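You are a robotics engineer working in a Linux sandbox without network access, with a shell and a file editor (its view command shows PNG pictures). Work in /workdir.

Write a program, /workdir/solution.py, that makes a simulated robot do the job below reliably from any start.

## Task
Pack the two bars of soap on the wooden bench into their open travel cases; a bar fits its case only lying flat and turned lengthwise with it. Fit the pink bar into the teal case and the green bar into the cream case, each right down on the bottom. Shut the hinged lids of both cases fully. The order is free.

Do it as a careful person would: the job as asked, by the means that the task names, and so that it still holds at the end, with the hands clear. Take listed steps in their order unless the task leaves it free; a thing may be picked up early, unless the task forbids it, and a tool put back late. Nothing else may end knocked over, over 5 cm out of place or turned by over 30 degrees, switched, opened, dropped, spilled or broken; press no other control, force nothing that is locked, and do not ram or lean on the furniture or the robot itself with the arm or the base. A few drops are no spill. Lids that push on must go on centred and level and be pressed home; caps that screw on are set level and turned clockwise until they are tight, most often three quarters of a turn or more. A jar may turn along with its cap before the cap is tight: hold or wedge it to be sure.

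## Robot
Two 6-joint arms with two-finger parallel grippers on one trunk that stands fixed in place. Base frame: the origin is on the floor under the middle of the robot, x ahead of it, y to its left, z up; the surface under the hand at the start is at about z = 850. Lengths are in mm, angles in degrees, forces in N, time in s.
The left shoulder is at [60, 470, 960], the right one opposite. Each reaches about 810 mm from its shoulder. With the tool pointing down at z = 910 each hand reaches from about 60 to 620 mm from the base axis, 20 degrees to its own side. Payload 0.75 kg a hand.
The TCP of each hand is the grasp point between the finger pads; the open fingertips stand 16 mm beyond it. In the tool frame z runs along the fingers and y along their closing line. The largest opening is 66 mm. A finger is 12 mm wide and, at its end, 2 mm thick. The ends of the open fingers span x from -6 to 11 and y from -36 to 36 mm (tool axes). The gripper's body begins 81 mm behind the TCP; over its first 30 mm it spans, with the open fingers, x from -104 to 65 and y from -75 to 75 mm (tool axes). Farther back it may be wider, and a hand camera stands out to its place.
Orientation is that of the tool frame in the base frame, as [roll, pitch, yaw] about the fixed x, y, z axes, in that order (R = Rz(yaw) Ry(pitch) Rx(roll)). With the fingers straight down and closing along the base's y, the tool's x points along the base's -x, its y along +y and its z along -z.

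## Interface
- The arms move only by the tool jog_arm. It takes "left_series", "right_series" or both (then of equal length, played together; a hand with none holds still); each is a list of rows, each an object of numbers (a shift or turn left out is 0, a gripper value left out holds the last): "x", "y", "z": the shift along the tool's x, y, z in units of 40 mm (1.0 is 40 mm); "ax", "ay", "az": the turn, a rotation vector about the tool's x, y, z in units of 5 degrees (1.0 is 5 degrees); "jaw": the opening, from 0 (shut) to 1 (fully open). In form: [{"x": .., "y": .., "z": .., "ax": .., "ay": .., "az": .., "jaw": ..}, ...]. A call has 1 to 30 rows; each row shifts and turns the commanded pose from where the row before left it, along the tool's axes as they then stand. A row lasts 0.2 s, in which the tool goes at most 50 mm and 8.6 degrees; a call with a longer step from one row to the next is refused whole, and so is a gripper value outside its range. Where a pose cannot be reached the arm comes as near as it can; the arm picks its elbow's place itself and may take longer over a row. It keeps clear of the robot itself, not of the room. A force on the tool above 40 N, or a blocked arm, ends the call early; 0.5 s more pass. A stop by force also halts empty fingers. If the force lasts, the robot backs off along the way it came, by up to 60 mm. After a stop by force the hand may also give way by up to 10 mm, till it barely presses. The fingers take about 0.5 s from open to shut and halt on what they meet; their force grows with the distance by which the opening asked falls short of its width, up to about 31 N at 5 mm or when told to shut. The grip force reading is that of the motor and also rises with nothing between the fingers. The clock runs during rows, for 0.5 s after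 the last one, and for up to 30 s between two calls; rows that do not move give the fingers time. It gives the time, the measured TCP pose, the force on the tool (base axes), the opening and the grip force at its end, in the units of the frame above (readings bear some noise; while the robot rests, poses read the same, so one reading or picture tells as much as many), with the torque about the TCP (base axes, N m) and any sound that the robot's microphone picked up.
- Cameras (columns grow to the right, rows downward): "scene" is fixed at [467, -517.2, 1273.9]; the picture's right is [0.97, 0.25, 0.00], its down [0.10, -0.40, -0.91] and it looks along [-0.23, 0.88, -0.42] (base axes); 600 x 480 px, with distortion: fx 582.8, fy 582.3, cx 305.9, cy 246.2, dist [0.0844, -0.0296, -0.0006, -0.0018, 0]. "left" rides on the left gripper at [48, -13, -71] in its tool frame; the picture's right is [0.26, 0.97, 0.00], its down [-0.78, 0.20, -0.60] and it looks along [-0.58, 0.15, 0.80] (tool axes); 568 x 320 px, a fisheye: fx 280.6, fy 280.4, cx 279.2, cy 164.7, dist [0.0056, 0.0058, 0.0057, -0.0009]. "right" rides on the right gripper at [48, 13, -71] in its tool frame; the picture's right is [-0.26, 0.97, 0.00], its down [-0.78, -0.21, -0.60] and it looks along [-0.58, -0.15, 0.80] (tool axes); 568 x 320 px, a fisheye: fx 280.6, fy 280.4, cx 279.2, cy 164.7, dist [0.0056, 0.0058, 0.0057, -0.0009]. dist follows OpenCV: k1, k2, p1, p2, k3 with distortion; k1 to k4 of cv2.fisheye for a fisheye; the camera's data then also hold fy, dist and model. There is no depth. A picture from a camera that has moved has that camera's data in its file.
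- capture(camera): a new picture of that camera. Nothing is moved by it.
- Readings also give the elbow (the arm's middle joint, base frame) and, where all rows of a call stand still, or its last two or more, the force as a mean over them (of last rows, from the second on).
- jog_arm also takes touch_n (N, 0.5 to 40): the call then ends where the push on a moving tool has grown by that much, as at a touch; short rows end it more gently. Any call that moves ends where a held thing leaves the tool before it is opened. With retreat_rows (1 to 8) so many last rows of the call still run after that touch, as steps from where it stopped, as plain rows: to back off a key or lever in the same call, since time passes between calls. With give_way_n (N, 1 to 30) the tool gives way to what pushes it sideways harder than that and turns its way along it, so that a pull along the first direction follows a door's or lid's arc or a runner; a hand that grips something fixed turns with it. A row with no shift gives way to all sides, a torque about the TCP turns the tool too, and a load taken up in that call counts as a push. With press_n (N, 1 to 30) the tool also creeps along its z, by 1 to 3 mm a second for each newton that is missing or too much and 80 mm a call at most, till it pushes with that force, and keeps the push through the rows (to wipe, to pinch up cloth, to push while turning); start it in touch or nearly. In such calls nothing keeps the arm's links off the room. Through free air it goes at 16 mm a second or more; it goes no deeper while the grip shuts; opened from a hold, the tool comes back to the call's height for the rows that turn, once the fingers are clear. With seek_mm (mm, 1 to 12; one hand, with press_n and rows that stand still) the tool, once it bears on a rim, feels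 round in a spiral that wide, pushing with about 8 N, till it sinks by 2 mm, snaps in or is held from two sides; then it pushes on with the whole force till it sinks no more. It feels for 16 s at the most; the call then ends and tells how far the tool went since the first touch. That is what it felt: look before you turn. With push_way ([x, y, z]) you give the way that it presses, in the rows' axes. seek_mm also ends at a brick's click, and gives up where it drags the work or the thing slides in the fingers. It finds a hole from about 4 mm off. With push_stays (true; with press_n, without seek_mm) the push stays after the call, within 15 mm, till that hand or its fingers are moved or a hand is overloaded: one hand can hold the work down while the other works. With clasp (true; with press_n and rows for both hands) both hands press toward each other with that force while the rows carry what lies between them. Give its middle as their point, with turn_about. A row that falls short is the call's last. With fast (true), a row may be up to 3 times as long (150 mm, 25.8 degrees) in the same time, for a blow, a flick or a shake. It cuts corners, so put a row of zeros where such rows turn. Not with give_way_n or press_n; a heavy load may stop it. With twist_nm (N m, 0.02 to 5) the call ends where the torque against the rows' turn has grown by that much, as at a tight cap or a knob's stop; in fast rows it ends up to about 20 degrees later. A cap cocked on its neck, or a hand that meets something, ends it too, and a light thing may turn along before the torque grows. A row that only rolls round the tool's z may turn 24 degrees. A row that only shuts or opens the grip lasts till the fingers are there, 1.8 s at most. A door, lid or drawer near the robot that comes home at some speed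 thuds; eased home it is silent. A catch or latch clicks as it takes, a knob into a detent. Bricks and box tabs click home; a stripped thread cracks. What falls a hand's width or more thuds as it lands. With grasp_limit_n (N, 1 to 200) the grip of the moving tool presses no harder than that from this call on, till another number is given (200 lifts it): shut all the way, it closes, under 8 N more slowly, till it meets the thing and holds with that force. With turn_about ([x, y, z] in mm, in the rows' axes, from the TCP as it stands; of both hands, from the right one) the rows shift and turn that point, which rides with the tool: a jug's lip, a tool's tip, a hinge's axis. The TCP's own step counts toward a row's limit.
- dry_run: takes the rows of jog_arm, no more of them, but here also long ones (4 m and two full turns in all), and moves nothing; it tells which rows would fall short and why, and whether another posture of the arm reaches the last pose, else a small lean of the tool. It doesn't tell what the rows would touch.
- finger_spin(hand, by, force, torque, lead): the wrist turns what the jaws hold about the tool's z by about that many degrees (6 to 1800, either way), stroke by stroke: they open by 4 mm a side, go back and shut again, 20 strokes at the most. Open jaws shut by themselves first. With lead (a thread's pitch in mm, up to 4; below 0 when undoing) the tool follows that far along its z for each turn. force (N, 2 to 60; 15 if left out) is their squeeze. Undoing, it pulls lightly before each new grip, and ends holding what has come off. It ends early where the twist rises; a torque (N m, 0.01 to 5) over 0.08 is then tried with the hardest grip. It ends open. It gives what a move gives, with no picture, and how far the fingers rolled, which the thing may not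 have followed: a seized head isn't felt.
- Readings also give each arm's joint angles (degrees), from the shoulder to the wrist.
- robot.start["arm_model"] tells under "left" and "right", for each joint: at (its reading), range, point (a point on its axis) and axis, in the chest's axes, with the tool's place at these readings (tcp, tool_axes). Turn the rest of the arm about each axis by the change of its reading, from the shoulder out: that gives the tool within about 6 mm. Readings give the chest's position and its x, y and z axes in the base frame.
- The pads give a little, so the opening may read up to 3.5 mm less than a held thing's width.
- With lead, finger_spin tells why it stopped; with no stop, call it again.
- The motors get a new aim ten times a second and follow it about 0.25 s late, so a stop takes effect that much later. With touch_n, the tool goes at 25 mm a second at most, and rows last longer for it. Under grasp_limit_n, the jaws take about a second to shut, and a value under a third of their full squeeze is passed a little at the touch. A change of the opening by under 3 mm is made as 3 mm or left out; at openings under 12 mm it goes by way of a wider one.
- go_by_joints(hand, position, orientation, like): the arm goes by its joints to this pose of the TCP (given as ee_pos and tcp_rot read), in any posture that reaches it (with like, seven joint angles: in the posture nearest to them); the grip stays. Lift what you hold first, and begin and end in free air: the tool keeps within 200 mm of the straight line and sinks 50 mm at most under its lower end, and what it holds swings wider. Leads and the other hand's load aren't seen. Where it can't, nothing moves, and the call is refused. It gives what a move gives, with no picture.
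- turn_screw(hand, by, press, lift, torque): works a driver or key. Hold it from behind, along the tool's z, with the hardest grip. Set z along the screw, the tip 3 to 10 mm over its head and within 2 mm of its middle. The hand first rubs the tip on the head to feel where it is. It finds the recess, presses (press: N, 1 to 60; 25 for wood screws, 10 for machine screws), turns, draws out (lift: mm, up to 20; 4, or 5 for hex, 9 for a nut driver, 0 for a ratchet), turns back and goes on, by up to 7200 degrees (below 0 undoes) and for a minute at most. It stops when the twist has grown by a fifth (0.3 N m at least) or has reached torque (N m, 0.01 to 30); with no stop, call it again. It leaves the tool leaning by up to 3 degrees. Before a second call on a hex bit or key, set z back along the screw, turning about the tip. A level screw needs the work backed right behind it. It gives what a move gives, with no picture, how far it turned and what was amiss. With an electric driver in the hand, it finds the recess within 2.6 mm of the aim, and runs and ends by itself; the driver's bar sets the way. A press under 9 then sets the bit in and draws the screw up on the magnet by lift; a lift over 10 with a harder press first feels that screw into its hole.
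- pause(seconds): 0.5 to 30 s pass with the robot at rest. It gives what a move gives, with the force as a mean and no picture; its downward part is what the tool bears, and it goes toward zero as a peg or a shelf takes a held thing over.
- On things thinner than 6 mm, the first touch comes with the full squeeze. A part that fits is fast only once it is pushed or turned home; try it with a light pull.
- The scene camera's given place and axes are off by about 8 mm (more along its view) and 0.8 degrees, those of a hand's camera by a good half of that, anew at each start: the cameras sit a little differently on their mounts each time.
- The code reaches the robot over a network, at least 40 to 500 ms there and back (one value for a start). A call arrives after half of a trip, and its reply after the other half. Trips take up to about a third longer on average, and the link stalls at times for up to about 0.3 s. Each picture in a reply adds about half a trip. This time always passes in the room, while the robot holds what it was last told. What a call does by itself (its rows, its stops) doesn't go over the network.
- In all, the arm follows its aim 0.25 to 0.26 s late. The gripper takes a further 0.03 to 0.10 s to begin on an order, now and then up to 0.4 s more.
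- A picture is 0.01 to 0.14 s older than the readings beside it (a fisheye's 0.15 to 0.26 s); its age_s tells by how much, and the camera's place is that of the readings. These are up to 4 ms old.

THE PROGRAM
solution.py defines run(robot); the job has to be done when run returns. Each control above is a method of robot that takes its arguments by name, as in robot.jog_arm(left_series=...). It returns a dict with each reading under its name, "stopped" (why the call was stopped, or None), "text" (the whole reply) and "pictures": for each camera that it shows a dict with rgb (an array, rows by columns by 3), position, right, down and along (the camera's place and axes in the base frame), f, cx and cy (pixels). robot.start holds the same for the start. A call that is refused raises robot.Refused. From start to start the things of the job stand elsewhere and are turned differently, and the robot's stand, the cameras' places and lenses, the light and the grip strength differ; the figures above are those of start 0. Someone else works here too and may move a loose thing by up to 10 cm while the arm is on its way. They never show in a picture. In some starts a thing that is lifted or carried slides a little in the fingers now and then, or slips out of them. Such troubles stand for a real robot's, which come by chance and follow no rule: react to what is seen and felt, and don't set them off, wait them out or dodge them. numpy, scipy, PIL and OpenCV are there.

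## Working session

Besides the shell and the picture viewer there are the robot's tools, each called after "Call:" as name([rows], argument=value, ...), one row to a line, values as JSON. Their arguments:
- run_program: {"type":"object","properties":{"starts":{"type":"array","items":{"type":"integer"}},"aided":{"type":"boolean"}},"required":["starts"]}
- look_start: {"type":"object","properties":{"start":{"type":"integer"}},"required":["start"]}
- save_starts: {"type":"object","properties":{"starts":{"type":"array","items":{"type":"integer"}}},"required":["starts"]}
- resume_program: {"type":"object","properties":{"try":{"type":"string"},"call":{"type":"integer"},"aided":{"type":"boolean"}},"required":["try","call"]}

Start 0 reads:
clock: 0.0
left_ee_pos: [271.4, 228.0, 1138.0]
left_tcp_rot: [179.6, -0.3, 179.9]
left_force: [0.3, 0.4, 0.2]
left_moment: [0.03, -0.05, -0.01]
left_finger_gap: 66.0
left_finger_force: 0.0
left_joint angles: [48.9, -5.2, 0.0, 80.9, 0.0, 104.8, 48.7]
left_elbow: [80.9, 446.0, 1264.0]
right_ee_pos: [289.9, -11.1, 1047.4]
right_tcp_rot: [-179.3, -0.4, -179.9]
right_force: [0.1, 0.6, 0.0]
right_moment: [-0.01, -0.02, 0.0]
right_finger_gap: 66.0
right_finger_force: 0.0
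right_joint angles: [63.4, 36.9, 0.0, 37.0, 0.1, 106.9, 63.3]
right_elbow: [161.8, -266.1, 1164.0]
chest position: [0.2, -0.1, 959.9]
chest axes: [[1.0, -0.0002, 0.0], [0.0002, 1.0, 0.0], [0.0, 0.0, 1.0]]
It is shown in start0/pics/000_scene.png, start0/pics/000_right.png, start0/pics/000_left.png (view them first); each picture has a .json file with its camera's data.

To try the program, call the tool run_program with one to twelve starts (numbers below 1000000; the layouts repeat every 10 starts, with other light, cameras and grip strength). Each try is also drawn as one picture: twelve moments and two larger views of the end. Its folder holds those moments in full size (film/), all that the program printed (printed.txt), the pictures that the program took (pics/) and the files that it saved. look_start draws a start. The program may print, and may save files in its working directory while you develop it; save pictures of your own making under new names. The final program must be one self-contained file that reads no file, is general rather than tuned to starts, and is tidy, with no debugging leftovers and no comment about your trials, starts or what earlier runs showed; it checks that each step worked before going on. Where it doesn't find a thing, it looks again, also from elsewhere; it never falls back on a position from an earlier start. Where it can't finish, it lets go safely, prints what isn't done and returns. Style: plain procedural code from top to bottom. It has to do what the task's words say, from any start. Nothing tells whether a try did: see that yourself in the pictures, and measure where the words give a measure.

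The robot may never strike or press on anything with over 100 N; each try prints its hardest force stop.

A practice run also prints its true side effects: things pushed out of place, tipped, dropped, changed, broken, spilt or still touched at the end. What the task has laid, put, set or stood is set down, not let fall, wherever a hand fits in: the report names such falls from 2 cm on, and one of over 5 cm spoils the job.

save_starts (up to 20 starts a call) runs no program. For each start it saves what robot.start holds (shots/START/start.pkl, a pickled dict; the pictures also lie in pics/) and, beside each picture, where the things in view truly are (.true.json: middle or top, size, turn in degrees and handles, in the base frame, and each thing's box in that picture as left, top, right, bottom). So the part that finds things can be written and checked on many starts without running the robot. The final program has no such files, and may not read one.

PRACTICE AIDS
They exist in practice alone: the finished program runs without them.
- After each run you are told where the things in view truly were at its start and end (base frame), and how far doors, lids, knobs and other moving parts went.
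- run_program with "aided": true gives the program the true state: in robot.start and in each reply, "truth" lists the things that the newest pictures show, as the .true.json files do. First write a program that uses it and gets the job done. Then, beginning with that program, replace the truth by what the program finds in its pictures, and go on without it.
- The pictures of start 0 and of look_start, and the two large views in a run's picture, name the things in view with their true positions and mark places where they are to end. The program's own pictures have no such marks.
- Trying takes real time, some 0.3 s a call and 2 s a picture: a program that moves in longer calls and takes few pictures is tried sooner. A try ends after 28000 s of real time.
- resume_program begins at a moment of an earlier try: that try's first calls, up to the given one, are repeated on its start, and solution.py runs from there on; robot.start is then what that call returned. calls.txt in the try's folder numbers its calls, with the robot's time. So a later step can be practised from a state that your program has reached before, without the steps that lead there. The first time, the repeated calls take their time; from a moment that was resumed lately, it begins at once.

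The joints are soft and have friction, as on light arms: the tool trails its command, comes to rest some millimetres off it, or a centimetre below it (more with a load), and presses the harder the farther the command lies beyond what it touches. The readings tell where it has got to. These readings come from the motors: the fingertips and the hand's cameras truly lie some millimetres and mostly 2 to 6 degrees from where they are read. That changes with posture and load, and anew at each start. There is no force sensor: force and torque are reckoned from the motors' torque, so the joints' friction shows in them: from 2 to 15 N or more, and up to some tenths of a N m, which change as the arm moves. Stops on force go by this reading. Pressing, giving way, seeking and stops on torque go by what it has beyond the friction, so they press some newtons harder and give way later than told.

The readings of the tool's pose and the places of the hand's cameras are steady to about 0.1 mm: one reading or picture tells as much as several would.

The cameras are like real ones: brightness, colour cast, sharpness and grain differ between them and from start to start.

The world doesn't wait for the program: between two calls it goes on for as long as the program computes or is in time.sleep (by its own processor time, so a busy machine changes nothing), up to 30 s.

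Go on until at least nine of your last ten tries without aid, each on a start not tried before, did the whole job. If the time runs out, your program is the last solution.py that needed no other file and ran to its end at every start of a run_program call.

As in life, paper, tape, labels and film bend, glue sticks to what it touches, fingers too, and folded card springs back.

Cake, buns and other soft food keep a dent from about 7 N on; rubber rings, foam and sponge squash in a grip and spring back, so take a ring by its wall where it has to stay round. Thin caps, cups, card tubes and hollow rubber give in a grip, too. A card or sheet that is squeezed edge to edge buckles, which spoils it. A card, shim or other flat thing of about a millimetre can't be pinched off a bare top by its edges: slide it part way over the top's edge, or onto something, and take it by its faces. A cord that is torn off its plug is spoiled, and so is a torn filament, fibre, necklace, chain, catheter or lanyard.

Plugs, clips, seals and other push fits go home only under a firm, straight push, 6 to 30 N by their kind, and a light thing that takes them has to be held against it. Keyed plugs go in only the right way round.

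```bash
cd /workdir; ls -laR . | head -50; cat start0/pics/*.json; python3 -V; nproc; free -g
```

```text
.:
total 16
drwxr-xr-x  4 agent agent 4096 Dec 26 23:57 .
drwxr-xr-x 22 root  root  4096 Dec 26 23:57 ..
drwxr-xr-x  2 agent agent 4096 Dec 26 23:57 pics
drwxr-xr-x  3 agent agent 4096 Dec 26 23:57 start0

./pics:
total 8
drwxr-xr-x 2 agent agent 4096 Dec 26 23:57 .
drwxr-xr-x 4 agent agent 4096 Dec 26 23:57 ..

./start0:
total 12
drwxr-xr-x 3 agent agent 4096 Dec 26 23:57 .
drwxr-xr-x 4 agent agent 4096 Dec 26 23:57 ..
drwxr-xr-x 2 agent agent 4096 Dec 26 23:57 pics

./start0/pics:
total 960
drwxr-xr-x 2 agent agent   4096 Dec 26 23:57 .
drwxr-xr-x 3 agent agent   4096 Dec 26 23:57 ..
-rw-r--r-- 1 agent agent    270 Jan  1  1970 000_left.json
-rw-r--r-- 1 agent agent 255723 Jan  1  1970 000_left.png
-rw-r--r-- 1 agent agent    271 Jan  1  1970 000_right.json
-rw-r--r-- 1 agent agent 230793 Jan  1  1970 000_right.png
-rw-r--r-- 1 agent agent    273 Jan  1  1970 000_scene.json
-rw-r--r-- 1 agent agent 467816 Jan  1  1970 000_scene.png
{"position": [225.2, 214.5, 1209.1], "right": [-0.254, 0.9672, 0.008], "down": [0.7788, 0.1995, 0.5947], "along": [0.5736, 0.1573, -0.8039], "f": 280.6, "cx": 279.2, "cy": 164.7, "fy": 280.4, "dist": [0.0056, 0.0058, 0.0057, -0.0009], "model": "fisheye", "age_s": 0.227}{"position": [242.3, 2.5, 1117.9], "right": [0.2549, 0.9669, -0.0142], "down": [0.7796, -0.1968, 0.5946], "along": [0.5721, -0.1626, -0.804], "f": 280.6, "cx": 279.2, "cy": 164.7, "fy": 280.4, "dist": [0.0056, 0.0058, 0.0057, -0.0009], "model": "fisheye", "age_s": 0.186}{"position": [467.0, -517.2, 1273.9], "right": [0.9682, 0.25, 0.0], "down": [0.1038, -0.402, -0.9097], "along": [-0.2275, 0.8808, -0.4152], "f": 582.8, "cx": 305.9, "cy": 246.2, "fy": 582.3, "dist": [0.0844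, -0.0296, -0.0006, -0.0018, 0], "model": "radial", "age_s": 0.093}Python 3.13.15
2
               total        used        free      shared  buff/cache   available
Mem:               3           0           3           0           0           3
Swap:              0           0           0
```

View /workdir/start0/pics/000_scene.png

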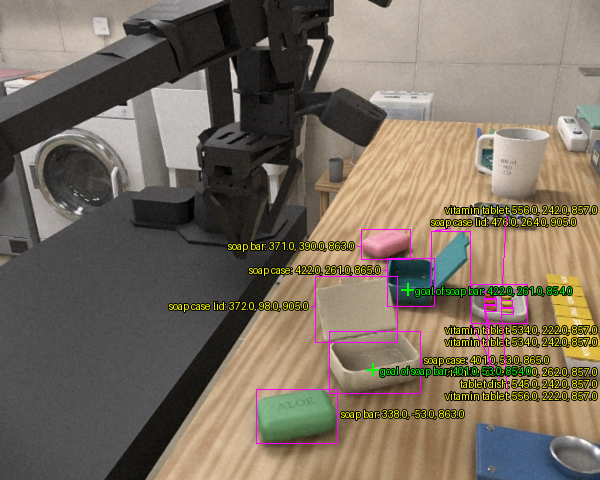

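View /workdir/start0/pics/000_right.png

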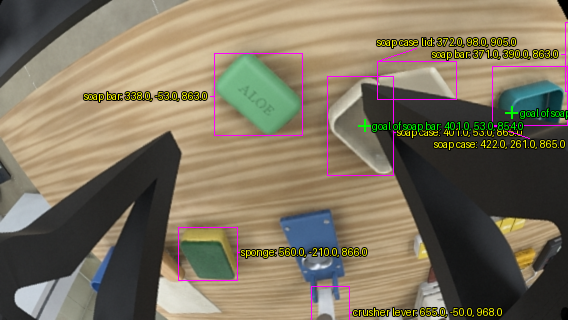

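View /workdir/start0/pics/000_left.png

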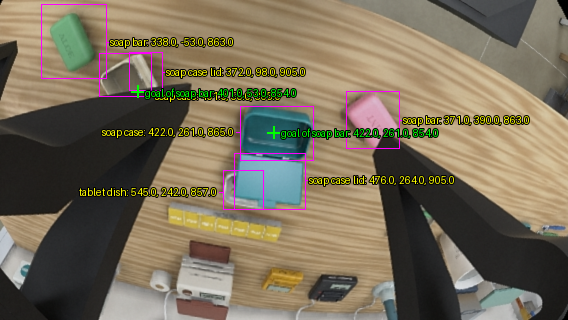

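Call:
save_starts(starts=[0,1,2,3,4,5,6,7,8,9,10,11,12,13,14,15,16,17,18,19])

```text
shots/0: start.pkl, pics/000_scene.true.json, pics/000_right.true.json, pics/000_left.true.json
shots/1: start.pkl, pics/000_scene.true.json, pics/000_right.true.json, pics/000_left.true.json
shots/2: start.pkl, pics/000_scene.true.json, pics/000_right.true.json, pics/000_left.true.json
shots/3: start.pkl, pics/000_scene.true.json, pics/000_right.true.json, pics/000_left.true.json
shots/4: start.pkl, pics/000_scene.true.json, pics/000_right.true.json, pics/000_left.true.json
shots/5: start.pkl, pics/000_scene.true.json, pics/000_right.true.json, pics/000_left.true.json
shots/6: start.pkl, pics/000_scene.true.json, pics/000_right.true.json, pics/000_left.true.json
shots/7: start.pkl, pics/000_scene.true.json, pics/000_right.true.json, pics/000_left.true.json
shots/8: start.pkl, pics/000_scene.true.json, pics/000_right.true.json, pics/000_left.true.json
shots/9: start.pkl, pics/000_scene.true.json, pics/000_right.true.json, pics/000_left.true.json
shots/10: start.pkl, pics/000_scene.true.json, pics/000_right.true.json, pics/000_left.true.json
shots/11: start.pkl, pics/000_scene.true.json, pics/000_right.true.json, pics/000_left.true.json
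shots/12: start.pkl, pics/000_scene.true.json, pics/000_right.true.json, pics/000_left.true.json
shots/13: start.pkl, pics/000_scene.true.json, pics/000_right.true.json, pics/000_left.true.json
shots/14: start.pkl, pics/000_scene.true.json, pics/000_right.true.json, pics/000_left.true.json
shots/15: start.pkl, pics/000_scene.true.json, pics/000_right.true.json, pics/000_left.true.json
shots/16: start.pkl, pics/000_scene.true.json, pics/000_right.true.json, pics/000_left.true.json
shots/17: start.pkl, pics/000_scene.true.json, pics/000_right.true.json, pics/000_left.true.json
shots/18: start.pkl, pics/000_scene.true.json, pics/000_right.true.json, pics/000_left.true.json
shots/19: start.pkl, pics/000_scene.true.json, pics/000_right.true.json, pics/000_left.true.json
```

```bash
cd /workdir; ls -R shots/0; cat shots/0/pics/000_scene.true.json; echo; python3 -c "
import pickle
d=pickle.load(open('shots/0/start.pkl','rb'))
for k,v in d.items():
    if k=='pictures':
        for c,p in v.items():
            print(c,{kk:(vv if kk!='rgb' else vv.shape) for kk,vv in p.items()})
    else: print(k,repr(v))
"; pip list 2>/dev/null
```

```text
shots/0:
pics
start.pkl

shots/0/pics:
000_left.json
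000_left.png
000_left.true.json
000_right.json
000_right.png
000_right.true.json
000_scene.json
000_scene.png
000_scene.true.json
{"time_s": 0.0, "things": [{"name": "soap bar", "centre": [371.0, 390.0, 863.0], "size": [78.0, 50.0, 26.0], "yaw": -125.0, "tilt": 0, "foot_top_z": [850.0, 876.0], "box": [361, 229, 410, 259]}, {"name": "soap case", "top": [422.0, 261.0, 854.0], "size": [88.0, 58.0], "yaw": -87.0}, {"name": "soap case lid", "centre": [476.0, 264.0, 905.0], "handles": [[496.0, 265.0, 936.0]], "moves": "turns", "axis": [-0.06, 1.0, 0.0], "pivot": [454.0, 263.0, 881.0], "now": 125.3, "shut_open": [0.0, 130.0], "box": [431, 231, 470, 290]}, {"name": "soap bar", "centre": [338.0, -53.0, 863.0], "size": [78.0, 50.0, 26.0], "yaw": 29.0, "tilt": 0, "foot_top_z": [850.0, 876.0], "box": [256, 389, 337, 443]}, {"name": "soap case", "top": [401.0, 53.0, 854.0], "size": [88.0, 58.0], "yaw": 32.0}, {"name": "soap case lid", "centre": [372.0, 98.0, 905.0], "handles": [[361.0, 115.0, 936.0]], "moves": "turns", "axis": [-0.84, -0.54, 0.0], "pivot": [384.0, 80.0, 881.0], "now": 125.3, "shut_open": [0.0, 130.0], "box": [315, 276, 397, 342]}, {"name": "soap case", "centre": [401.0, 53.0, 865.0], "size": [94.0, 64.0, 30.0], "yaw": 32.0, "tilt": 0, "foot_top_z": [850.0, 880.0], "box": [329, 331, 420, 393]}, {"name": "soap case", "centre": [422.0, 261.0, 865.0], "size": [94.0, 64.0, 30.0], "yaw": -87.0, "tilt": 0, "foot_top_z": [850.0, 880.0], "box": [387, 258, 434, 306]}, {"name": "crusher lever", "centre": [655.0, -50.0, 968.0], "handles": [[653.0, -50.0, 1034.0]], "moves": "turns", "axis": [0.0, 1.0, 0.0], "pivot": [665.0, -50.0, 895.0], "now": 85.0, "shut_open": [0.0, 85.0]}, {"name": "sponge", "centre": [560.0, -210.0, 866.0], "corners": [[609.0, -188.0, 853.0], [521.0, -173.0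, 853.0], [511.0, -232.0, 867.0], [599.0, -247.0, 879.0]], "top_z": 882.0}, {"name": "vitamin tablet", "centre": [534.0, 222.0, 857.0], "size": [15.0, 15.0, 6.0], "yaw": -90.0, "tilt": 0, "foot_top_z": [854.0, 860.0], "box": [484, 304, 496, 311]}, {"name": "vitamin tablet", "centre": [534.0, 242.0, 857.0], "size": [15.0, 15.0, 6.0], "yaw": -90.0, "tilt": 0, "foot_top_z": [854.0, 860.0], "box": [484, 298, 496, 305]}, {"name": "vitamin tablet", "centre": [534.0, 262.0, 857.0], "size": [15.0, 15.0, 6.0], "yaw": -90.0, "tilt": 0, "foot_top_z": [854.0, 860.0], "box": [484, 291, 495, 299]}, {"name": "tablet dish", "centre": [545.0, 242.0, 857.0], "size": [80.0, 70.0, 14.0], "yaw": -90.0, "tilt": 0, "foot_top_z": [850.0, 864.0], "box": [471, 284, 527, 323]}, {"name": "vitamin tablet", "centre": [556.0, 222.0, 857.0], "size": [15.0, 15.0, 6.0], "yaw": -90.0, "tilt": 0, "foot_top_z": [854.0, 860.0], "box": [501, 307, 513, 314]}, {"name": "vitamin tablet", "centre": [556.0, 242.0, 857.0], "size": [15.0, 15.0, 6.0], "yaw": -90.0, "tilt": 0, "foot_top_z": [854.0, 860.0], "box": [501, 300, 512, 308]}]}
stopped None
text 'clock: 0.0\nleft_ee_pos: [271.4, 228.0, 1138.0]\nleft_tcp_rot: [179.6, -0.3, 179.9]\nleft_force: [0.3, 0.4, 0.2]\nleft_moment: [0.03, -0.05, -0.01]\nleft_finger_gap: 66.0\nleft_finger_force: 0.0\nleft_joint angles: [48.9, -5.2, 0.0, 80.9, 0.0, 104.8, 48.7]\nleft_elbow: [80.9, 446.0, 1264.0]\nright_ee_pos: [289.9, -11.1, 1047.4]\nright_tcp_rot: [-179.3, -0.4, -179.9]\nright_force: [0.1, 0.6, 0.0]\nright_moment: [-0.01, -0.02, 0.0]\nright_finger_gap: 66.0\nright_finger_force: 0.0\nright_joint angles: [63.4, 36.9, 0.0, 37.0, 0.1, 106.9, 63.3]\nright_elbow: [161.8, -266.1, 1164.0]\nchest position: [0.2, -0.1, 959.9]\nchest axes: [[1.0, -0.0002, 0.0], [0.0002, 1.0, 0.0],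 [0.0, 0.0, 1.0]]'
clock 0.0
left_ee_pos [271.4, 228.0, 1138.0]
left_tcp_rot [179.6, -0.3, 179.9]
left_force [0.3, 0.4, 0.2]
left_moment [0.03, -0.05, -0.01]
left_finger_gap 66.0
left_finger_force 0.0
left_joint angles [48.9, -5.2, 0.0, 80.9, 0.0, 104.8, 48.7]
left_elbow [80.9, 446.0, 1264.0]
right_ee_pos [289.9, -11.1, 1047.4]
right_tcp_rot [-179.3, -0.4, -179.9]
right_force [0.1, 0.6, 0.0]
right_moment [-0.01, -0.02, 0.0]
right_finger_gap 66.0
right_finger_force 0.0
right_joint angles [63.4, 36.9, 0.0, 37.0, 0.1, 106.9, 63.3]
right_elbow [161.8, -266.1, 1164.0]
chest position [0.2, -0.1, 959.9]
chest axes [[1.0, -0.0002, 0.0], [0.0002, 1.0, 0.0], [0.0, 0.0, 1.0]]
scene {'position': array([ 467. , -517.2, 1273.9]), 'right': array([0.9682, 0.25  , 0.    ]), 'down': array([ 0.1038, -0.402 , -0.9097]), 'along': array([-0.2275,  0.8808, -0.4152]), 'f': 582.8, 'cx': 305.9, 'cy': 246.2, 'fy': 582.3, 'dist': array([ 0.0844, -0.0296, -0.0006, -0.0018,  0.    ]), 'model': 'radial', 'age_s': 0.093, 'rgb': (480, 600, 3)}
right {'position': array([ 242.3,    2.5, 1117.9]), 'right': array([ 0.2549,  0.9669, -0.0142]), 'down': array([ 0.7796, -0.1968,  0.5946]), 'along': array([ 0.5721, -0.1626, -0.804 ]), 'f': 280.6, 'cx': 279.2, 'cy': 164.7, 'fy': 280.4, 'dist': array([ 0.0056,  0.0058,  0.0057, -0.0009]), 'model': 'fisheye', 'age_s': 0.186, 'rgb': (320, 568, 3)}
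left {'position': array([ 225.2,  214.5, 1209.1]), 'right': array([-0.254 ,  0.9672,  0.008 ]), 'down': array([0.7788, 0.1995, 0.5947]), 'along': array([ 0.5736,  0.1573, -0.8039]), 'f': 280.6, 'cx': 279.2, 'cy': 164.7, 'fy': 280.4, 'dist': array([ 0.0056,  0.0058,  0.0057, -0.0009]), 'model': 'fisheye', 'age_s': 0.227, 'rgb': (320, 568, 3)}
arm_model {'left': {'at': [48.87, -5.17, 0.0, 80.95, -0.03, 104.76, 48.7], 'range': [[-175.0, 175.0], [-104.0, 70.0], [0.0, 0.0], [2.0, 178.0], [-175.0, 175.0], [-105.0, 126.0], [-175.0, 175.0]], 'point': [[60.0, 470.0, -48.0], [60.0, 470.0, 0.0], [60.0, 470.0, 0.0], [81.2, 445.7, 304.1], [208.8, 299.7, 353.3], [272.5, 226.6, 377.8], [271.9, 227.4, 273.1]], 'axis': [[0.0, 0.0, -1.0], [0.7532, 0.6578, 0.0], [0.0, 0.0, 0.0], [0.7532, 0.6578, 0.0], [-0.6377, 0.7301, -0.2456], [0.7531, 0.6579, 0.0005], [0.0058, -0.0075, 1.0]], 'slides': [False, False, False, False, False, False, False], 'tcp': [271.4, 228.1, 178.1], 'tool_axes': [[-1.0, 0.002, 0.005], [0.002, 1.0, 0.0075], [-0.005, 0.0075, -1.0]]}, 'right': {'at': [63.39, 36.94, 0.0, 36.98, 0.06, 106.91, 63.28], 'range': [[-175.0, 175.0], [-104.0, 70.0], [0.0, 0.0], [2.0, 178.0], [-175.0, 175.0], [-105.0, 126.0], [-175.0, 175.0]], 'point': [[60.0, -470.0, -48.1], [60.0, -470.0, 0.0], [60.0, -470.0, 0.0], [162.1, -266.3, 204.0], [248.2, -94.4, 259.4], [291.2, -8.5, 287.1], [290.5, -9.9, 182.3]], 'axis': [[0.0, 0.0, 1.0], [-0.894, 0.448, 0.0], [0.0, 0.0, 0.0], [-0.894, 0.448, 0.0], [0.4305, 0.8591, 0.2769], [-0.8942, 0.4477, 0.0009], [-0.0074, -0.0126, -0.9999]], 'slides': [False, False, False, False, False, False, False], 'tcp': [289.8, -11.1, 87.3], 'tool_axes': [[-1.0, -0.0012, 0.0066], [-0.0013, 0.9999, -0.0126], [-0.0066, -0.0126, -0.9999]]}}
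```

```bash
cd /workdir; cat > show_truth.py <<'E'
import json,pickle,sys
for s in range(20):
    d=pickle.load(open(f'shots/{s}/start.pkl','rb'))
    print('==',s,d['left_ee_pos'],d['left_tcp_rot'],d['right_ee_pos'],d['right_tcp_rot'],d['chest position'], d['pictures']['scene']['position'],d['pictures']['scene']['along'],d['pictures']['scene']['f'])
    seen={}
    for c in ['scene','left','right']:
        for t in json.load(open(f'shots/{s}/pics/000_{c}.true.json'))['things']:
            t.pop('box',None)
            seen[json.dumps(t)]=t
    for t in seen.values():
        if 'soap' in t['name'] and 'top' not in t: print('   ',t['name'],t.get('centre'),t.get('size',''),t.get('yaw',''),t.get('pivot',''),t.get('axis',''),t.get('now',''),t.get('handles',''))
    print('    others',[(t['name'],t.get('centre')) for t in seen.values() if 'soap' not in t['name'] and 'tablet'!=t['name'][-6:]])
E
python3 show_truth.py
python3 -c "
from PIL import Image
for k in range(2):
  W=Image.new('RGB',(1800,1920))
  for i in range(10):
    W.paste(Image.open(f'shots/{i+10*k}/pics/000_scene.png'),((i%3)*600,(i//3)*480))
  W.save(f'pics/scenes{k}.png')
"
```

```text
== 0 [271.4, 228.0, 1138.0] [179.6, -0.3, 179.9] [289.9, -11.1, 1047.4] [-179.3, -0.4, -179.9] [0.2, -0.1, 959.9] [ 467.  -517.2 1273.9] [-0.2275  0.8808 -0.4152] 582.8
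    soap bar [371.0, 390.0, 863.0] [78.0, 50.0, 26.0] -125.0    
    soap case lid [476.0, 264.0, 905.0]   [454.0, 263.0, 881.0] [-0.06, 1.0, 0.0] 125.3 [[496.0, 265.0, 936.0]]
    soap bar [338.0, -53.0, 863.0] [78.0, 50.0, 26.0] 29.0    
    soap case lid [372.0, 98.0, 905.0]   [384.0, 80.0, 881.0] [-0.84, -0.54, 0.0] 125.3 [[361.0, 115.0, 936.0]]
    soap case [401.0, 53.0, 865.0] [94.0, 64.0, 30.0] 32.0    
    soap case [422.0, 261.0, 865.0] [94.0, 64.0, 30.0] -87.0    
    others [('crusher lever', [655.0, -50.0, 968.0]), ('sponge', [560.0, -210.0, 866.0]), ('tablet dish', [545.0, 242.0, 857.0])]
== 1 [302.2, 289.9, 1124.1] [179.7, -0.4, -180.0] [287.3, -38.5, 1047.3] [-179.3, -0.4, 180.0] [0.0, -0.0, 960.0] [ 779.9 -419.8 1228.3] [-0.6045  0.7089 -0.3633] 581.8
    soap bar [308.0, 454.0, 863.0] [78.0, 50.0, 26.0] -143.0    
    soap case lid [398.0, 237.0, 905.0]   [419.0, 244.0, 881.0] [0.33, -0.95, 0.0] 125.3 [[379.0, 230.0, 936.0]]
    soap bar [274.0, -66.0, 863.0] [78.0, 50.0, 26.0] -11.0    
    soap case lid [477.0, 68.0, 905.0]   [484.0, 47.0, 881.0] [-0.95, -0.31, 0.0] 125.3 [[471.0, 87.0, 936.0]]
    soap case [494.0, 17.0, 865.0] [94.0, 64.0, 30.0] 18.0    
    soap case [449.0, 254.0, 865.0] [94.0, 64.0, 30.0] 109.0    
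    others [('tablet dish', [545.0, 233.0, 857.0]), ('sponge', [560.0, -210.0, 866.0])]
== 2 [328.8, 131.0, 1048.4] [179.4, -0.5, 180.0] [313.1, -164.9, 1049.4] [-179.6, -0.4, 179.8] [0.1, 0.0, 959.9] [ 823.1 -368.1 1298.2] [-0.7117  0.5321 -0.4585] 572.9
    soap bar [294.0, 272.0, 863.0] [78.0, 50.0, 26.0] 84.0    
    soap case lid [278.0, 60.0, 905.0]   [300.0, 64.0, 881.0] [0.21, -0.98, 0.0] 125.3 [[259.0, 56.0, 936.0]]
    soap bar [312.0, -135.0, 863.0] [78.0, 50.0, 26.0] 110.0    
    soap case lid [417.0, -46.0, 905.0]   [416.0, -68.0, 881.0] [-1.0, 0.05, 0.0] 125.3 [[418.0, -26.0, 936.0]]
    soap case [331.0, 71.0, 865.0] [94.0, 64.0, 30.0] 102.0    
    soap case [415.0, -100.0, 865.0] [94.0, 64.0, 30.0] -3.0    
    others [('tablet dish', [432.0, 130.0, 857.0]), ('yellow wednesday lid', [520.0, 130.0, 872.0])]
== 3 [316.3, 160.8, 1109.6] [179.6, -0.4, -180.0] [281.3, -69.9, 1047.9] [-179.3, -0.4, -179.9] [0.2, 0.2, 960.0] [ 865.6 -442.6 1274.3] [-0.6764  0.6287 -0.3837] 646.0
    soap bar [412.0, 328.0, 863.0] [78.0, 50.0, 26.0] 24.0    
    soap case lid [503.0, 159.0, 905.0]   [486.0, 145.0, 881.0] [-0.64, 0.76, 0.0] 125.3 [[518.0, 172.0, 936.0]]
    soap bar [303.0, -192.0, 863.0] [78.0, 50.0, 26.0] -97.0    
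    soap case lid [401.0, 23.0, 905.0]   [416.0, 7.0, 881.0] [-0.73, -0.68, 0.0] 125.3 [[387.0, 38.0, 936.0]]
    soap case [438.0, -16.0, 865.0] [94.0, 64.0, 30.0] 43.0    
    soap case [462.0, 124.0, 865.0] [94.0, 64.0, 30.0] -50.0    
    others [('sponge', [560.0, -210.0, 866.0]), ('tablet dish', [580.0, 180.0, 857.0])]
== 4 [364.7, 346.5, 1130.6] [179.8, -0.5, 179.9] [288.5, -28.6, 1047.6] [-179.3, -0.4, 180.0] [0.0, 0.0, 960.0] [ 863.2 -719.1 1482.2] [-0.5214  0.7266 -0.4474] 646.0
    soap bar [346.0, 415.0, 863.0] [78.0, 50.0, 26.0] 139.0    
    soap case lid [359.0, 177.0, 905.0]   [378.0, 188.0, 881.0] [0.53, -0.85, 0.0] 125.3 [[342.0, 166.0, 936.0]]
    soap bar [316.0, -129.0, 863.0] [78.0, 50.0, 26.0] 87.0    
    soap case lid [390.0, -49.0, 905.0]   [390.0, -27.0, 881.0] [1.0, -0.02, 0.0] 125.3 [[389.0, -69.0, 936.0]]
    soap case [391.0, 5.0, 865.0] [94.0, 64.0, 30.0] 179.0    
    soap case [405.0, 205.0, 865.0] [94.0, 64.0, 30.0] 122.0    
    others [('tablet dish', [545.0, 182.0, 857.0]), ('rechargeable battery', [531.0, 535.0, 861.0]), ('crusher lever', [655.0, -100.0, 968.0]), ('rechargeable battery', [552.0, 535.0, 861.0])]
== 5 [397.9, 266.5, 1049.1] [179.7, -0.7, -180.0] [289.2, -18.4, 1046.6] [-179.2, -0.4, -179.9] [-0.1, -0.1, 960.1] [ 183.3  832.2 1131.1] [ 0.2465 -0.9509 -0.1872] 646.0
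    soap bar [390.0, 311.0, 863.0] [78.0, 50.0, 26.0] -154.0    
    soap case lid [528.0, 262.0, 905.0]   [531.0, 241.0, 881.0] [-0.99, -0.12, 0.0] 125.3 [[526.0, 282.0, 936.0]]
    soap bar [450.0, -44.0, 863.0] [78.0, 50.0, 26.0] 157.0    
    soap case lid [523.0, 48.0, 905.0]   [506.0, 62.0, 881.0] [0.62, 0.78, 0.0] 125.3 [[539.0, 36.0, 936.0]]
    soap case [535.0, 209.0, 865.0] [94.0, 64.0, 30.0] 7.0    
    soap case [481.0, 82.0, 865.0] [94.0, 64.0, 30.0] -129.0    
    others [('tablet dish', [595.0, 299.0, 857.0]), ('yellow thursday lid', [683.0, 269.0, 872.0])]
== 6 [340.6, 97.5, 1048.2] [179.4, -0.5, 179.9] [333.6, -118.4, 1048.8] [-179.4, -0.3, 180.0] [-0.1, 0.1, 960.0] [ 732.5 -524.7 1329.1] [-0.5496  0.6896 -0.4715] 585.5
    soap bar [345.0, 292.0, 863.0] [78.0, 50.0, 26.0] 134.0    
    soap case lid [406.0, 44.0, 905.0]   [428.0, 43.0, 881.0] [-0.04, -1.0, 0.0] 125.3 [[386.0, 45.0, 936.0]]
    soap bar [313.0, -197.0, 863.0] [78.0, 50.0, 26.0] 56.0    
    soap case lid [486.0, -101.0, 905.0]   [465.0, -103.0, 881.0] [-0.12, 0.99, 0.0] 125.3 [[506.0, -98.0, 936.0]]
    soap case [433.0, -107.0, 865.0] [94.0, 64.0, 30.0] -83.0    
    soap case [460.0, 42.0, 865.0] [94.0, 64.0, 30.0] 87.0    
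    others [('tablet dish', [545.0, 79.0, 857.0]), ('sponge', [560.0, -260.0, 866.0])]
== 7 [278.7, 80.6, 1093.6] [179.3, -0.3, 180.0] [325.9, -138.8, 1048.6] [-179.4, -0.5, -179.9] [0.2, -0.1, 960.0] [-275.2  507.6 1288.6] [ 0.6669 -0.6464 -0.3706] 646.0
    soap bar [291.0, 217.0, 863.0] [78.0, 50.0, 26.0] 166.0    
    soap case lid [385.0, 28.0, 905.0]   [373.0, 47.0, 881.0] [0.86, 0.51, 0.0] 125.3 [[395.0, 11.0, 936.0]]
    soap bar [313.0, -262.0, 863.0] [78.0, 50.0, 26.0] 31.0    
    soap case lid [317.0, -54.0, 905.0]   [325.0, -74.0, 881.0] [-0.93, -0.36, 0.0] 125.3 [[310.0, -35.0, 936.0]]
    soap case [337.0, -104.0, 865.0] [94.0, 64.0, 30.0] 21.0    
    soap case [357.0, 74.0, 865.0] [94.0, 64.0, 30.0] -149.0    
    others [('sponge', [560.0, -260.0, 866.0]), ('tablet dish', [502.0, 130.0, 857.0])]
== 8 [260.4, 128.0, 1104.3] [179.4, -0.4, 179.9] [331.4, -124.9, 1048.8] [-179.4, -0.4, 180.0] [-0.1, 0.0, 959.9] [ 621.8  583.6 1315.6] [-0.5043 -0.7319 -0.4581] 646.0
    soap bar [316.0, 199.0, 863.0] [78.0, 50.0, 26.0] 12.0    
    soap case lid [364.0, 117.0, 905.0]   [384.0, 109.0, 881.0] [-0.37, -0.93, 0.0] 125.3 [[346.0, 125.0, 936.0]]
    soap bar [319.0, -208.0, 863.0] [78.0, 50.0, 26.0] 93.0    
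    soap case lid [407.0, -89.0, 905.0]   [419.0, -71.0, 881.0] [0.84, -0.54, 0.0] 125.3 [[396.0, -106.0, 936.0]]
    soap case [436.0, -44.0, 865.0] [94.0, 64.0, 30.0] 147.0    
    soap case [414.0, 97.0, 865.0] [94.0, 64.0, 30.0] 68.0    
    others [('sponge', [560.0, -260.0, 866.0]), ('crusher lever', [655.0, -100.0, 968.0]), ('nail brush', [560.0, -350.0, 867.0]), ('yellow sunday lid', [633.0, -21.0, 872.0]), ('tablet dish', [545.0, 99.0, 857.0])]
== 9 [278.9, 78.8, 1048.4] [179.3, -0.3, 179.9] [262.0, -123.1, 1100.5] [-179.5, -0.3, 179.7] [0.2, 0.0, 959.9] [  518.8 -1057.2  1451.9] [-0.2219  0.8859 -0.4074] 646.0
    soap bar [269.0, 244.0, 863.0] [78.0, 50.0, 26.0] -8.0    
    soap case lid [407.0, 81.0, 905.0]   [408.0, 59.0, 881.0] [-1.0, -0.05, 0.0] 125.3 [[407.0, 101.0, 936.0]]
    soap bar [254.0, -260.0, 863.0] [78.0, 50.0, 26.0] -78.0    
    soap case lid [298.0, -145.0, 905.0]   [319.0, -141.0, 881.0] [0.16, -0.99, 0.0] 125.3 [[278.0, -148.0, 936.0]]
    soap case [410.0, 27.0, 865.0] [94.0, 64.0, 30.0] 3.0    
    soap case [351.0, -136.0, 865.0] [94.0, 64.0, 30.0] 99.0    
    others [('tablet dish', [428.0, 130.0, 857.0]), ('yellow friday lid', [516.0, 70.0, 872.0]), ('yellow saturday lid', [516.0, 40.0, 872.0]), ('yellow thursday lid', [516.0, 100.0, 872.0])]
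== 10 [361.5, 327.0, 1128.9] [179.7, -0.4, 179.9] [290.1, -3.7, 1047.4] [-179.3, -0.4, -179.9] [-0.0, -0.0, 960.0] [ 497.3  863.6 1241.2] [-0.2557 -0.8961 -0.3627] 613.1
    soap bar [371.0, 390.0, 863.0] [78.0, 50.0, 26.0] -125.0    
    soap case lid [476.0, 264.0, 905.0]   [454.0, 263.0, 881.0] [-0.06, 1.0, 0.0] 125.3 [[496.0, 265.0, 936.0]]
    soap bar [338.0, -53.0, 863.0] [78.0, 50.0, 26.0] 29.0    
    soap case lid [372.0, 98.0, 905.0]   [384.0, 80.0, 881.0] [-0.84, -0.54, 0.0] 125.3 [[361.0, 115.0, 936.0]]
    soap case [401.0, 53.0, 865.0] [94.0, 64.0, 30.0] 32.0    
    soap case [422.0, 261.0, 865.0] [94.0, 64.0, 30.0] -87.0    
    others [('tablet dish', [545.0, 242.0, 857.0]), ('crusher lever', [655.0, -50.0, 968.0])]
== 11 [330.1, 257.3, 1107.8] [179.7, -0.4, 179.9] [289.7, -3.8, 1046.8] [-179.2, -0.4, -180.0] [-0.0, -0.0, 960.0] [ 621.2 -483.8 1311.1] [-0.3894  0.8031 -0.451 ] 560.5
    soap bar [308.0, 454.0, 863.0] [78.0, 50.0, 26.0] -143.0    
    soap case lid [398.0, 236.0, 905.0]   [419.0, 243.0, 881.0] [0.33, -0.95, 0.0] 125.3 [[379.0, 230.0, 936.0]]
    soap bar [274.0, -66.0, 863.0] [78.0, 50.0, 26.0] -11.0    
    soap case lid [477.0, 68.0, 905.0]   [484.0, 47.0, 881.0] [-0.95, -0.31, 0.0] 125.3 [[471.0, 87.0, 936.0]]
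    soap case [449.0, 254.0, 865.0] [94.0, 64.0, 30.0] 109.0    
    soap case [494.0, 17.0, 865.0] [94.0, 64.0, 30.0] 18.0    
    others [('tablet dish', [545.0, 233.0, 857.0]), ('crusher lever', [655.0, -50.0, 968.0])]
== 12 [268.2, 110.7, 1080.0] [179.4, -0.4, 179.9] [330.2, -127.3, 1048.5] [-179.5, -0.4, 180.0] [0.0, -0.1, 960.0] [-254.6 -506.5 1231. ] [ 0.6299  0.7199 -0.2914] 646.0
    soap bar [294.0, 272.0, 863.0] [78.0, 50.0, 26.0] 84.0    
    soap case lid [278.0, 60.0, 905.0]   [300.0, 64.0, 881.0] [0.21, -0.98, 0.0] 125.3 [[259.0, 56.0, 936.0]]
    soap bar [312.0, -135.0, 863.0] [78.0, 50.0, 26.0] 110.0    
    soap case lid [417.0, -46.0, 905.0]   [416.0, -68.0, 881.0] [-1.0, 0.05, 0.0] 125.3 [[418.0, -26.0, 936.0]]
    soap case [415.0, -100.0, 865.0] [94.0, 64.0, 30.0] -3.0    
    soap case [331.0, 71.0, 865.0] [94.0, 64.0, 30.0] 102.0    
    others [('tablet dish', [432.0, 130.0, 857.0]), ('yellow sunday lid', [520.0, 10.0, 872.0])]
== 13 [314.6, 163.4, 1071.8] [179.6, -0.5, -180.0] [283.6, -61.5, 1088.0] [-179.3, -0.3, -179.9] [0.2, -0.1, 960.1] [ 762.8 -506.9 1323.8] [-0.536   0.7168 -0.446 ] 635.4
    soap bar [412.0, 328.0, 863.0] [78.0, 50.0, 26.0] 24.0    
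    soap case lid [503.0, 159.0, 905.0]   [486.0, 145.0, 881.0] [-0.64, 0.76, 0.0] 125.3 [[518.0, 172.0, 936.0]]
    soap bar [303.0, -192.0, 863.0] [78.0, 50.0, 26.0] -97.0    
    soap case lid [401.0, 23.0, 905.0]   [416.0, 7.0, 881.0] [-0.73, -0.68, 0.0] 125.3 [[387.0, 38.0, 936.0]]
    soap case [462.0, 124.0, 865.0] [94.0, 64.0, 30.0] -50.0    
    soap case [438.0, -16.0, 865.0] [94.0, 64.0, 30.0] 43.0    
    others [('tablet dish', [580.0, 180.0, 857.0]), ('sponge', [560.0, -210.0, 866.0]), ('crusher lever', [655.0, -50.0, 968.0])]
== 14 [316.9, 272.8, 1104.8] [179.7, -0.4, 179.9] [289.4, -19.2, 1047.2] [-179.3, -0.4, -180.0] [0.1, -0.0, 960.0] [ 293.1  910.9 1220.3] [-0.0501 -0.9397 -0.3382] 603.3
    soap bar [346.0, 415.0, 863.0] [78.0, 50.0, 26.0] 139.0    
    soap case lid [359.0, 177.0, 905.0]   [378.0, 188.0, 881.0] [0.53, -0.85, 0.0] 125.3 [[342.0, 166.0, 936.0]]
    soap bar [316.0, -129.0, 863.0] [78.0, 50.0, 26.0] 87.0    
    soap case lid [390.0, -49.0, 905.0]   [390.0, -27.0, 881.0] [1.0, -0.02, 0.0] 125.3 [[389.0, -69.0, 936.0]]
    soap case [391.0, 5.0, 865.0] [94.0, 64.0, 30.0] 179.0    
    soap case [405.0, 205.0, 865.0] [94.0, 64.0, 30.0] 122.0    
    others [('tablet dish', [545.0, 182.0, 857.0]), ('crusher lever', [655.0, -100.0, 968.0])]
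== 15 [346.0, 311.4, 1075.5] [179.8, -0.6, 180.0] [284.2, -57.8, 1047.3] [-179.2, -0.4, -180.0] [-0.1, -0.1, 960.1] [ 410.6  819.9 1267. ] [-0.0931 -0.916  -0.3903] 643.2
    soap bar [390.0, 311.0, 863.0] [78.0, 50.0, 26.0] -154.0    
    soap case lid [528.0, 262.0, 905.0]   [531.0, 241.0, 881.0] [-0.99, -0.12, 0.0] 125.3 [[526.0, 282.0, 936.0]]
    soap bar [450.0, -44.0, 863.0] [78.0, 50.0, 26.0] 158.0    
    soap case lid [523.0, 49.0, 905.0]   [506.0, 62.0, 881.0] [0.62, 0.78, 0.0] 125.3 [[539.0, 36.0, 936.0]]
    soap case [535.0, 209.0, 865.0] [94.0, 64.0, 30.0] 7.0    
    soap case [481.0, 82.0, 865.0] [94.0, 64.0, 30.0] -129.0    
    others [('tablet dish', [595.0, 299.0, 857.0]), ('rechargeable battery', [581.0, 535.0, 861.0]), ('yellow wednesday lid', [683.0, 299.0, 872.0])]
== 16 [261.2, 127.6, 1091.5] [179.5, -0.4, 180.0] [262.8, -122.5, 1109.2] [-179.5, -0.2, -179.9] [-0.1, -0.1, 959.9] [ 635.  -600.1 1299.4] [-0.4278  0.7938 -0.4324] 594.3
    soap bar [345.0, 292.0, 863.0] [78.0, 50.0, 26.0] 134.0    
    soap case lid [406.0, 44.0, 905.0]   [428.0, 43.0, 881.0] [-0.04, -1.0, 0.0] 125.3 [[386.0, 45.0, 936.0]]
    soap bar [313.0, -197.0, 863.0] [78.0, 50.0, 26.0] 56.0    
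    soap case lid [486.0, -101.0, 905.0]   [465.0, -103.0, 881.0] [-0.12, 0.99, 0.0] 125.3 [[506.0, -98.0, 936.0]]
    soap case [433.0, -107.0, 865.0] [94.0, 64.0, 30.0] -83.0    
    soap case [460.0, 42.0, 865.0] [94.0, 64.0, 30.0] 88.0    
    others [('tablet dish', [545.0, 79.0, 857.0]), ('sponge', [560.0, -260.0, 866.0])]
== 17 [275.6, 91.3, 1071.2] [179.4, -0.4, 179.9] [261.5, -125.6, 1078.0] [-179.5, -0.3, -179.9] [-0.1, 0.0, 959.9] [ 657.1  547.3 1324.5] [-0.595  -0.6634 -0.4537] 646.0
    soap bar [291.0, 217.0, 863.0] [78.0, 50.0, 26.0] 166.0    
    soap case lid [385.0, 28.0, 905.0]   [373.0, 47.0, 881.0] [0.86, 0.51, 0.0] 125.3 [[395.0, 11.0, 936.0]]
    soap bar [313.0, -262.0, 863.0] [78.0, 50.0, 26.0] 31.0    
    soap case lid [317.0, -54.0, 905.0]   [325.0, -74.0, 881.0] [-0.93, -0.36, 0.0] 125.3 [[310.0, -35.0, 936.0]]
    soap case [357.0, 74.0, 865.0] [94.0, 64.0, 30.0] -149.0    
    soap case [337.0, -104.0, 865.0] [94.0, 64.0, 30.0] 21.0    
    others [('tablet dish', [502.0, 130.0, 857.0]), ('yellow thursday lid', [590.0, 100.0, 872.0])]
== 18 [364.5, 204.8, 1049.5] [179.6, -0.3, -179.9] [329.1, -130.5, 1049.2] [-179.6, -0.4, -179.8] [-0.1, -0.1, 959.9] [-155.6  574.9 1189.5] [ 0.6355 -0.7263 -0.262 ] 646.0
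    soap bar [316.0, 199.0, 863.0] [78.0, 50.0, 26.0] 12.0    
    soap case lid [364.0, 117.0, 905.0]   [384.0, 109.0, 881.0] [-0.37, -0.93, 0.0] 125.3 [[346.0, 125.0, 936.0]]
    soap bar [319.0, -208.0, 863.0] [78.0, 50.0, 26.0] 93.0    
    soap case lid [407.0, -89.0, 905.0]   [419.0, -71.0, 881.0] [0.84, -0.54, 0.0] 125.3 [[396.0, -106.0, 936.0]]
    soap case [414.0, 97.0, 865.0] [94.0, 64.0, 30.0] 68.0    
    soap case [436.0, -44.0, 865.0] [94.0, 64.0, 30.0] 147.0    
    others [('tablet dish', [545.0, 99.0, 857.0]), ('sponge', [560.0, -260.0, 866.0])]
== 19 [282.7, 65.8, 1084.7] [179.3, -0.4, 179.9] [260.6, -127.3, 1106.3] [-179.4, -0.3, 179.7] [-0.0, -0.1, 960.1] [ 883.3 -426.4 1293.5] [-0.7835  0.4798 -0.3948] 646.0
    soap bar [269.0, 244.0, 863.0] [78.0, 50.0, 26.0] -8.0    
    soap case lid [407.0, 81.0, 905.0]   [409.0, 59.0, 881.0] [-1.0, -0.05, 0.0] 125.3 [[407.0, 101.0, 936.0]]
    soap bar [254.0, -260.0, 863.0] [78.0, 50.0, 26.0] -78.0    
    soap case lid [298.0, -145.0, 905.0]   [319.0, -141.0, 881.0] [0.16, -0.99, 0.0] 125.3 [[278.0, -148.0, 936.0]]
    soap case [410.0, 27.0, 865.0] [94.0, 64.0, 30.0] 3.0    
    soap case [351.0, -136.0, 865.0] [94.0, 64.0, 30.0] 99.0    
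    others [('tablet dish', [428.0, 130.0, 857.0]), ('yellow friday lid', [516.0, 70.0, 872.0]), ('yellow saturday lid', [516.0, 40.0, 872.0])]
```

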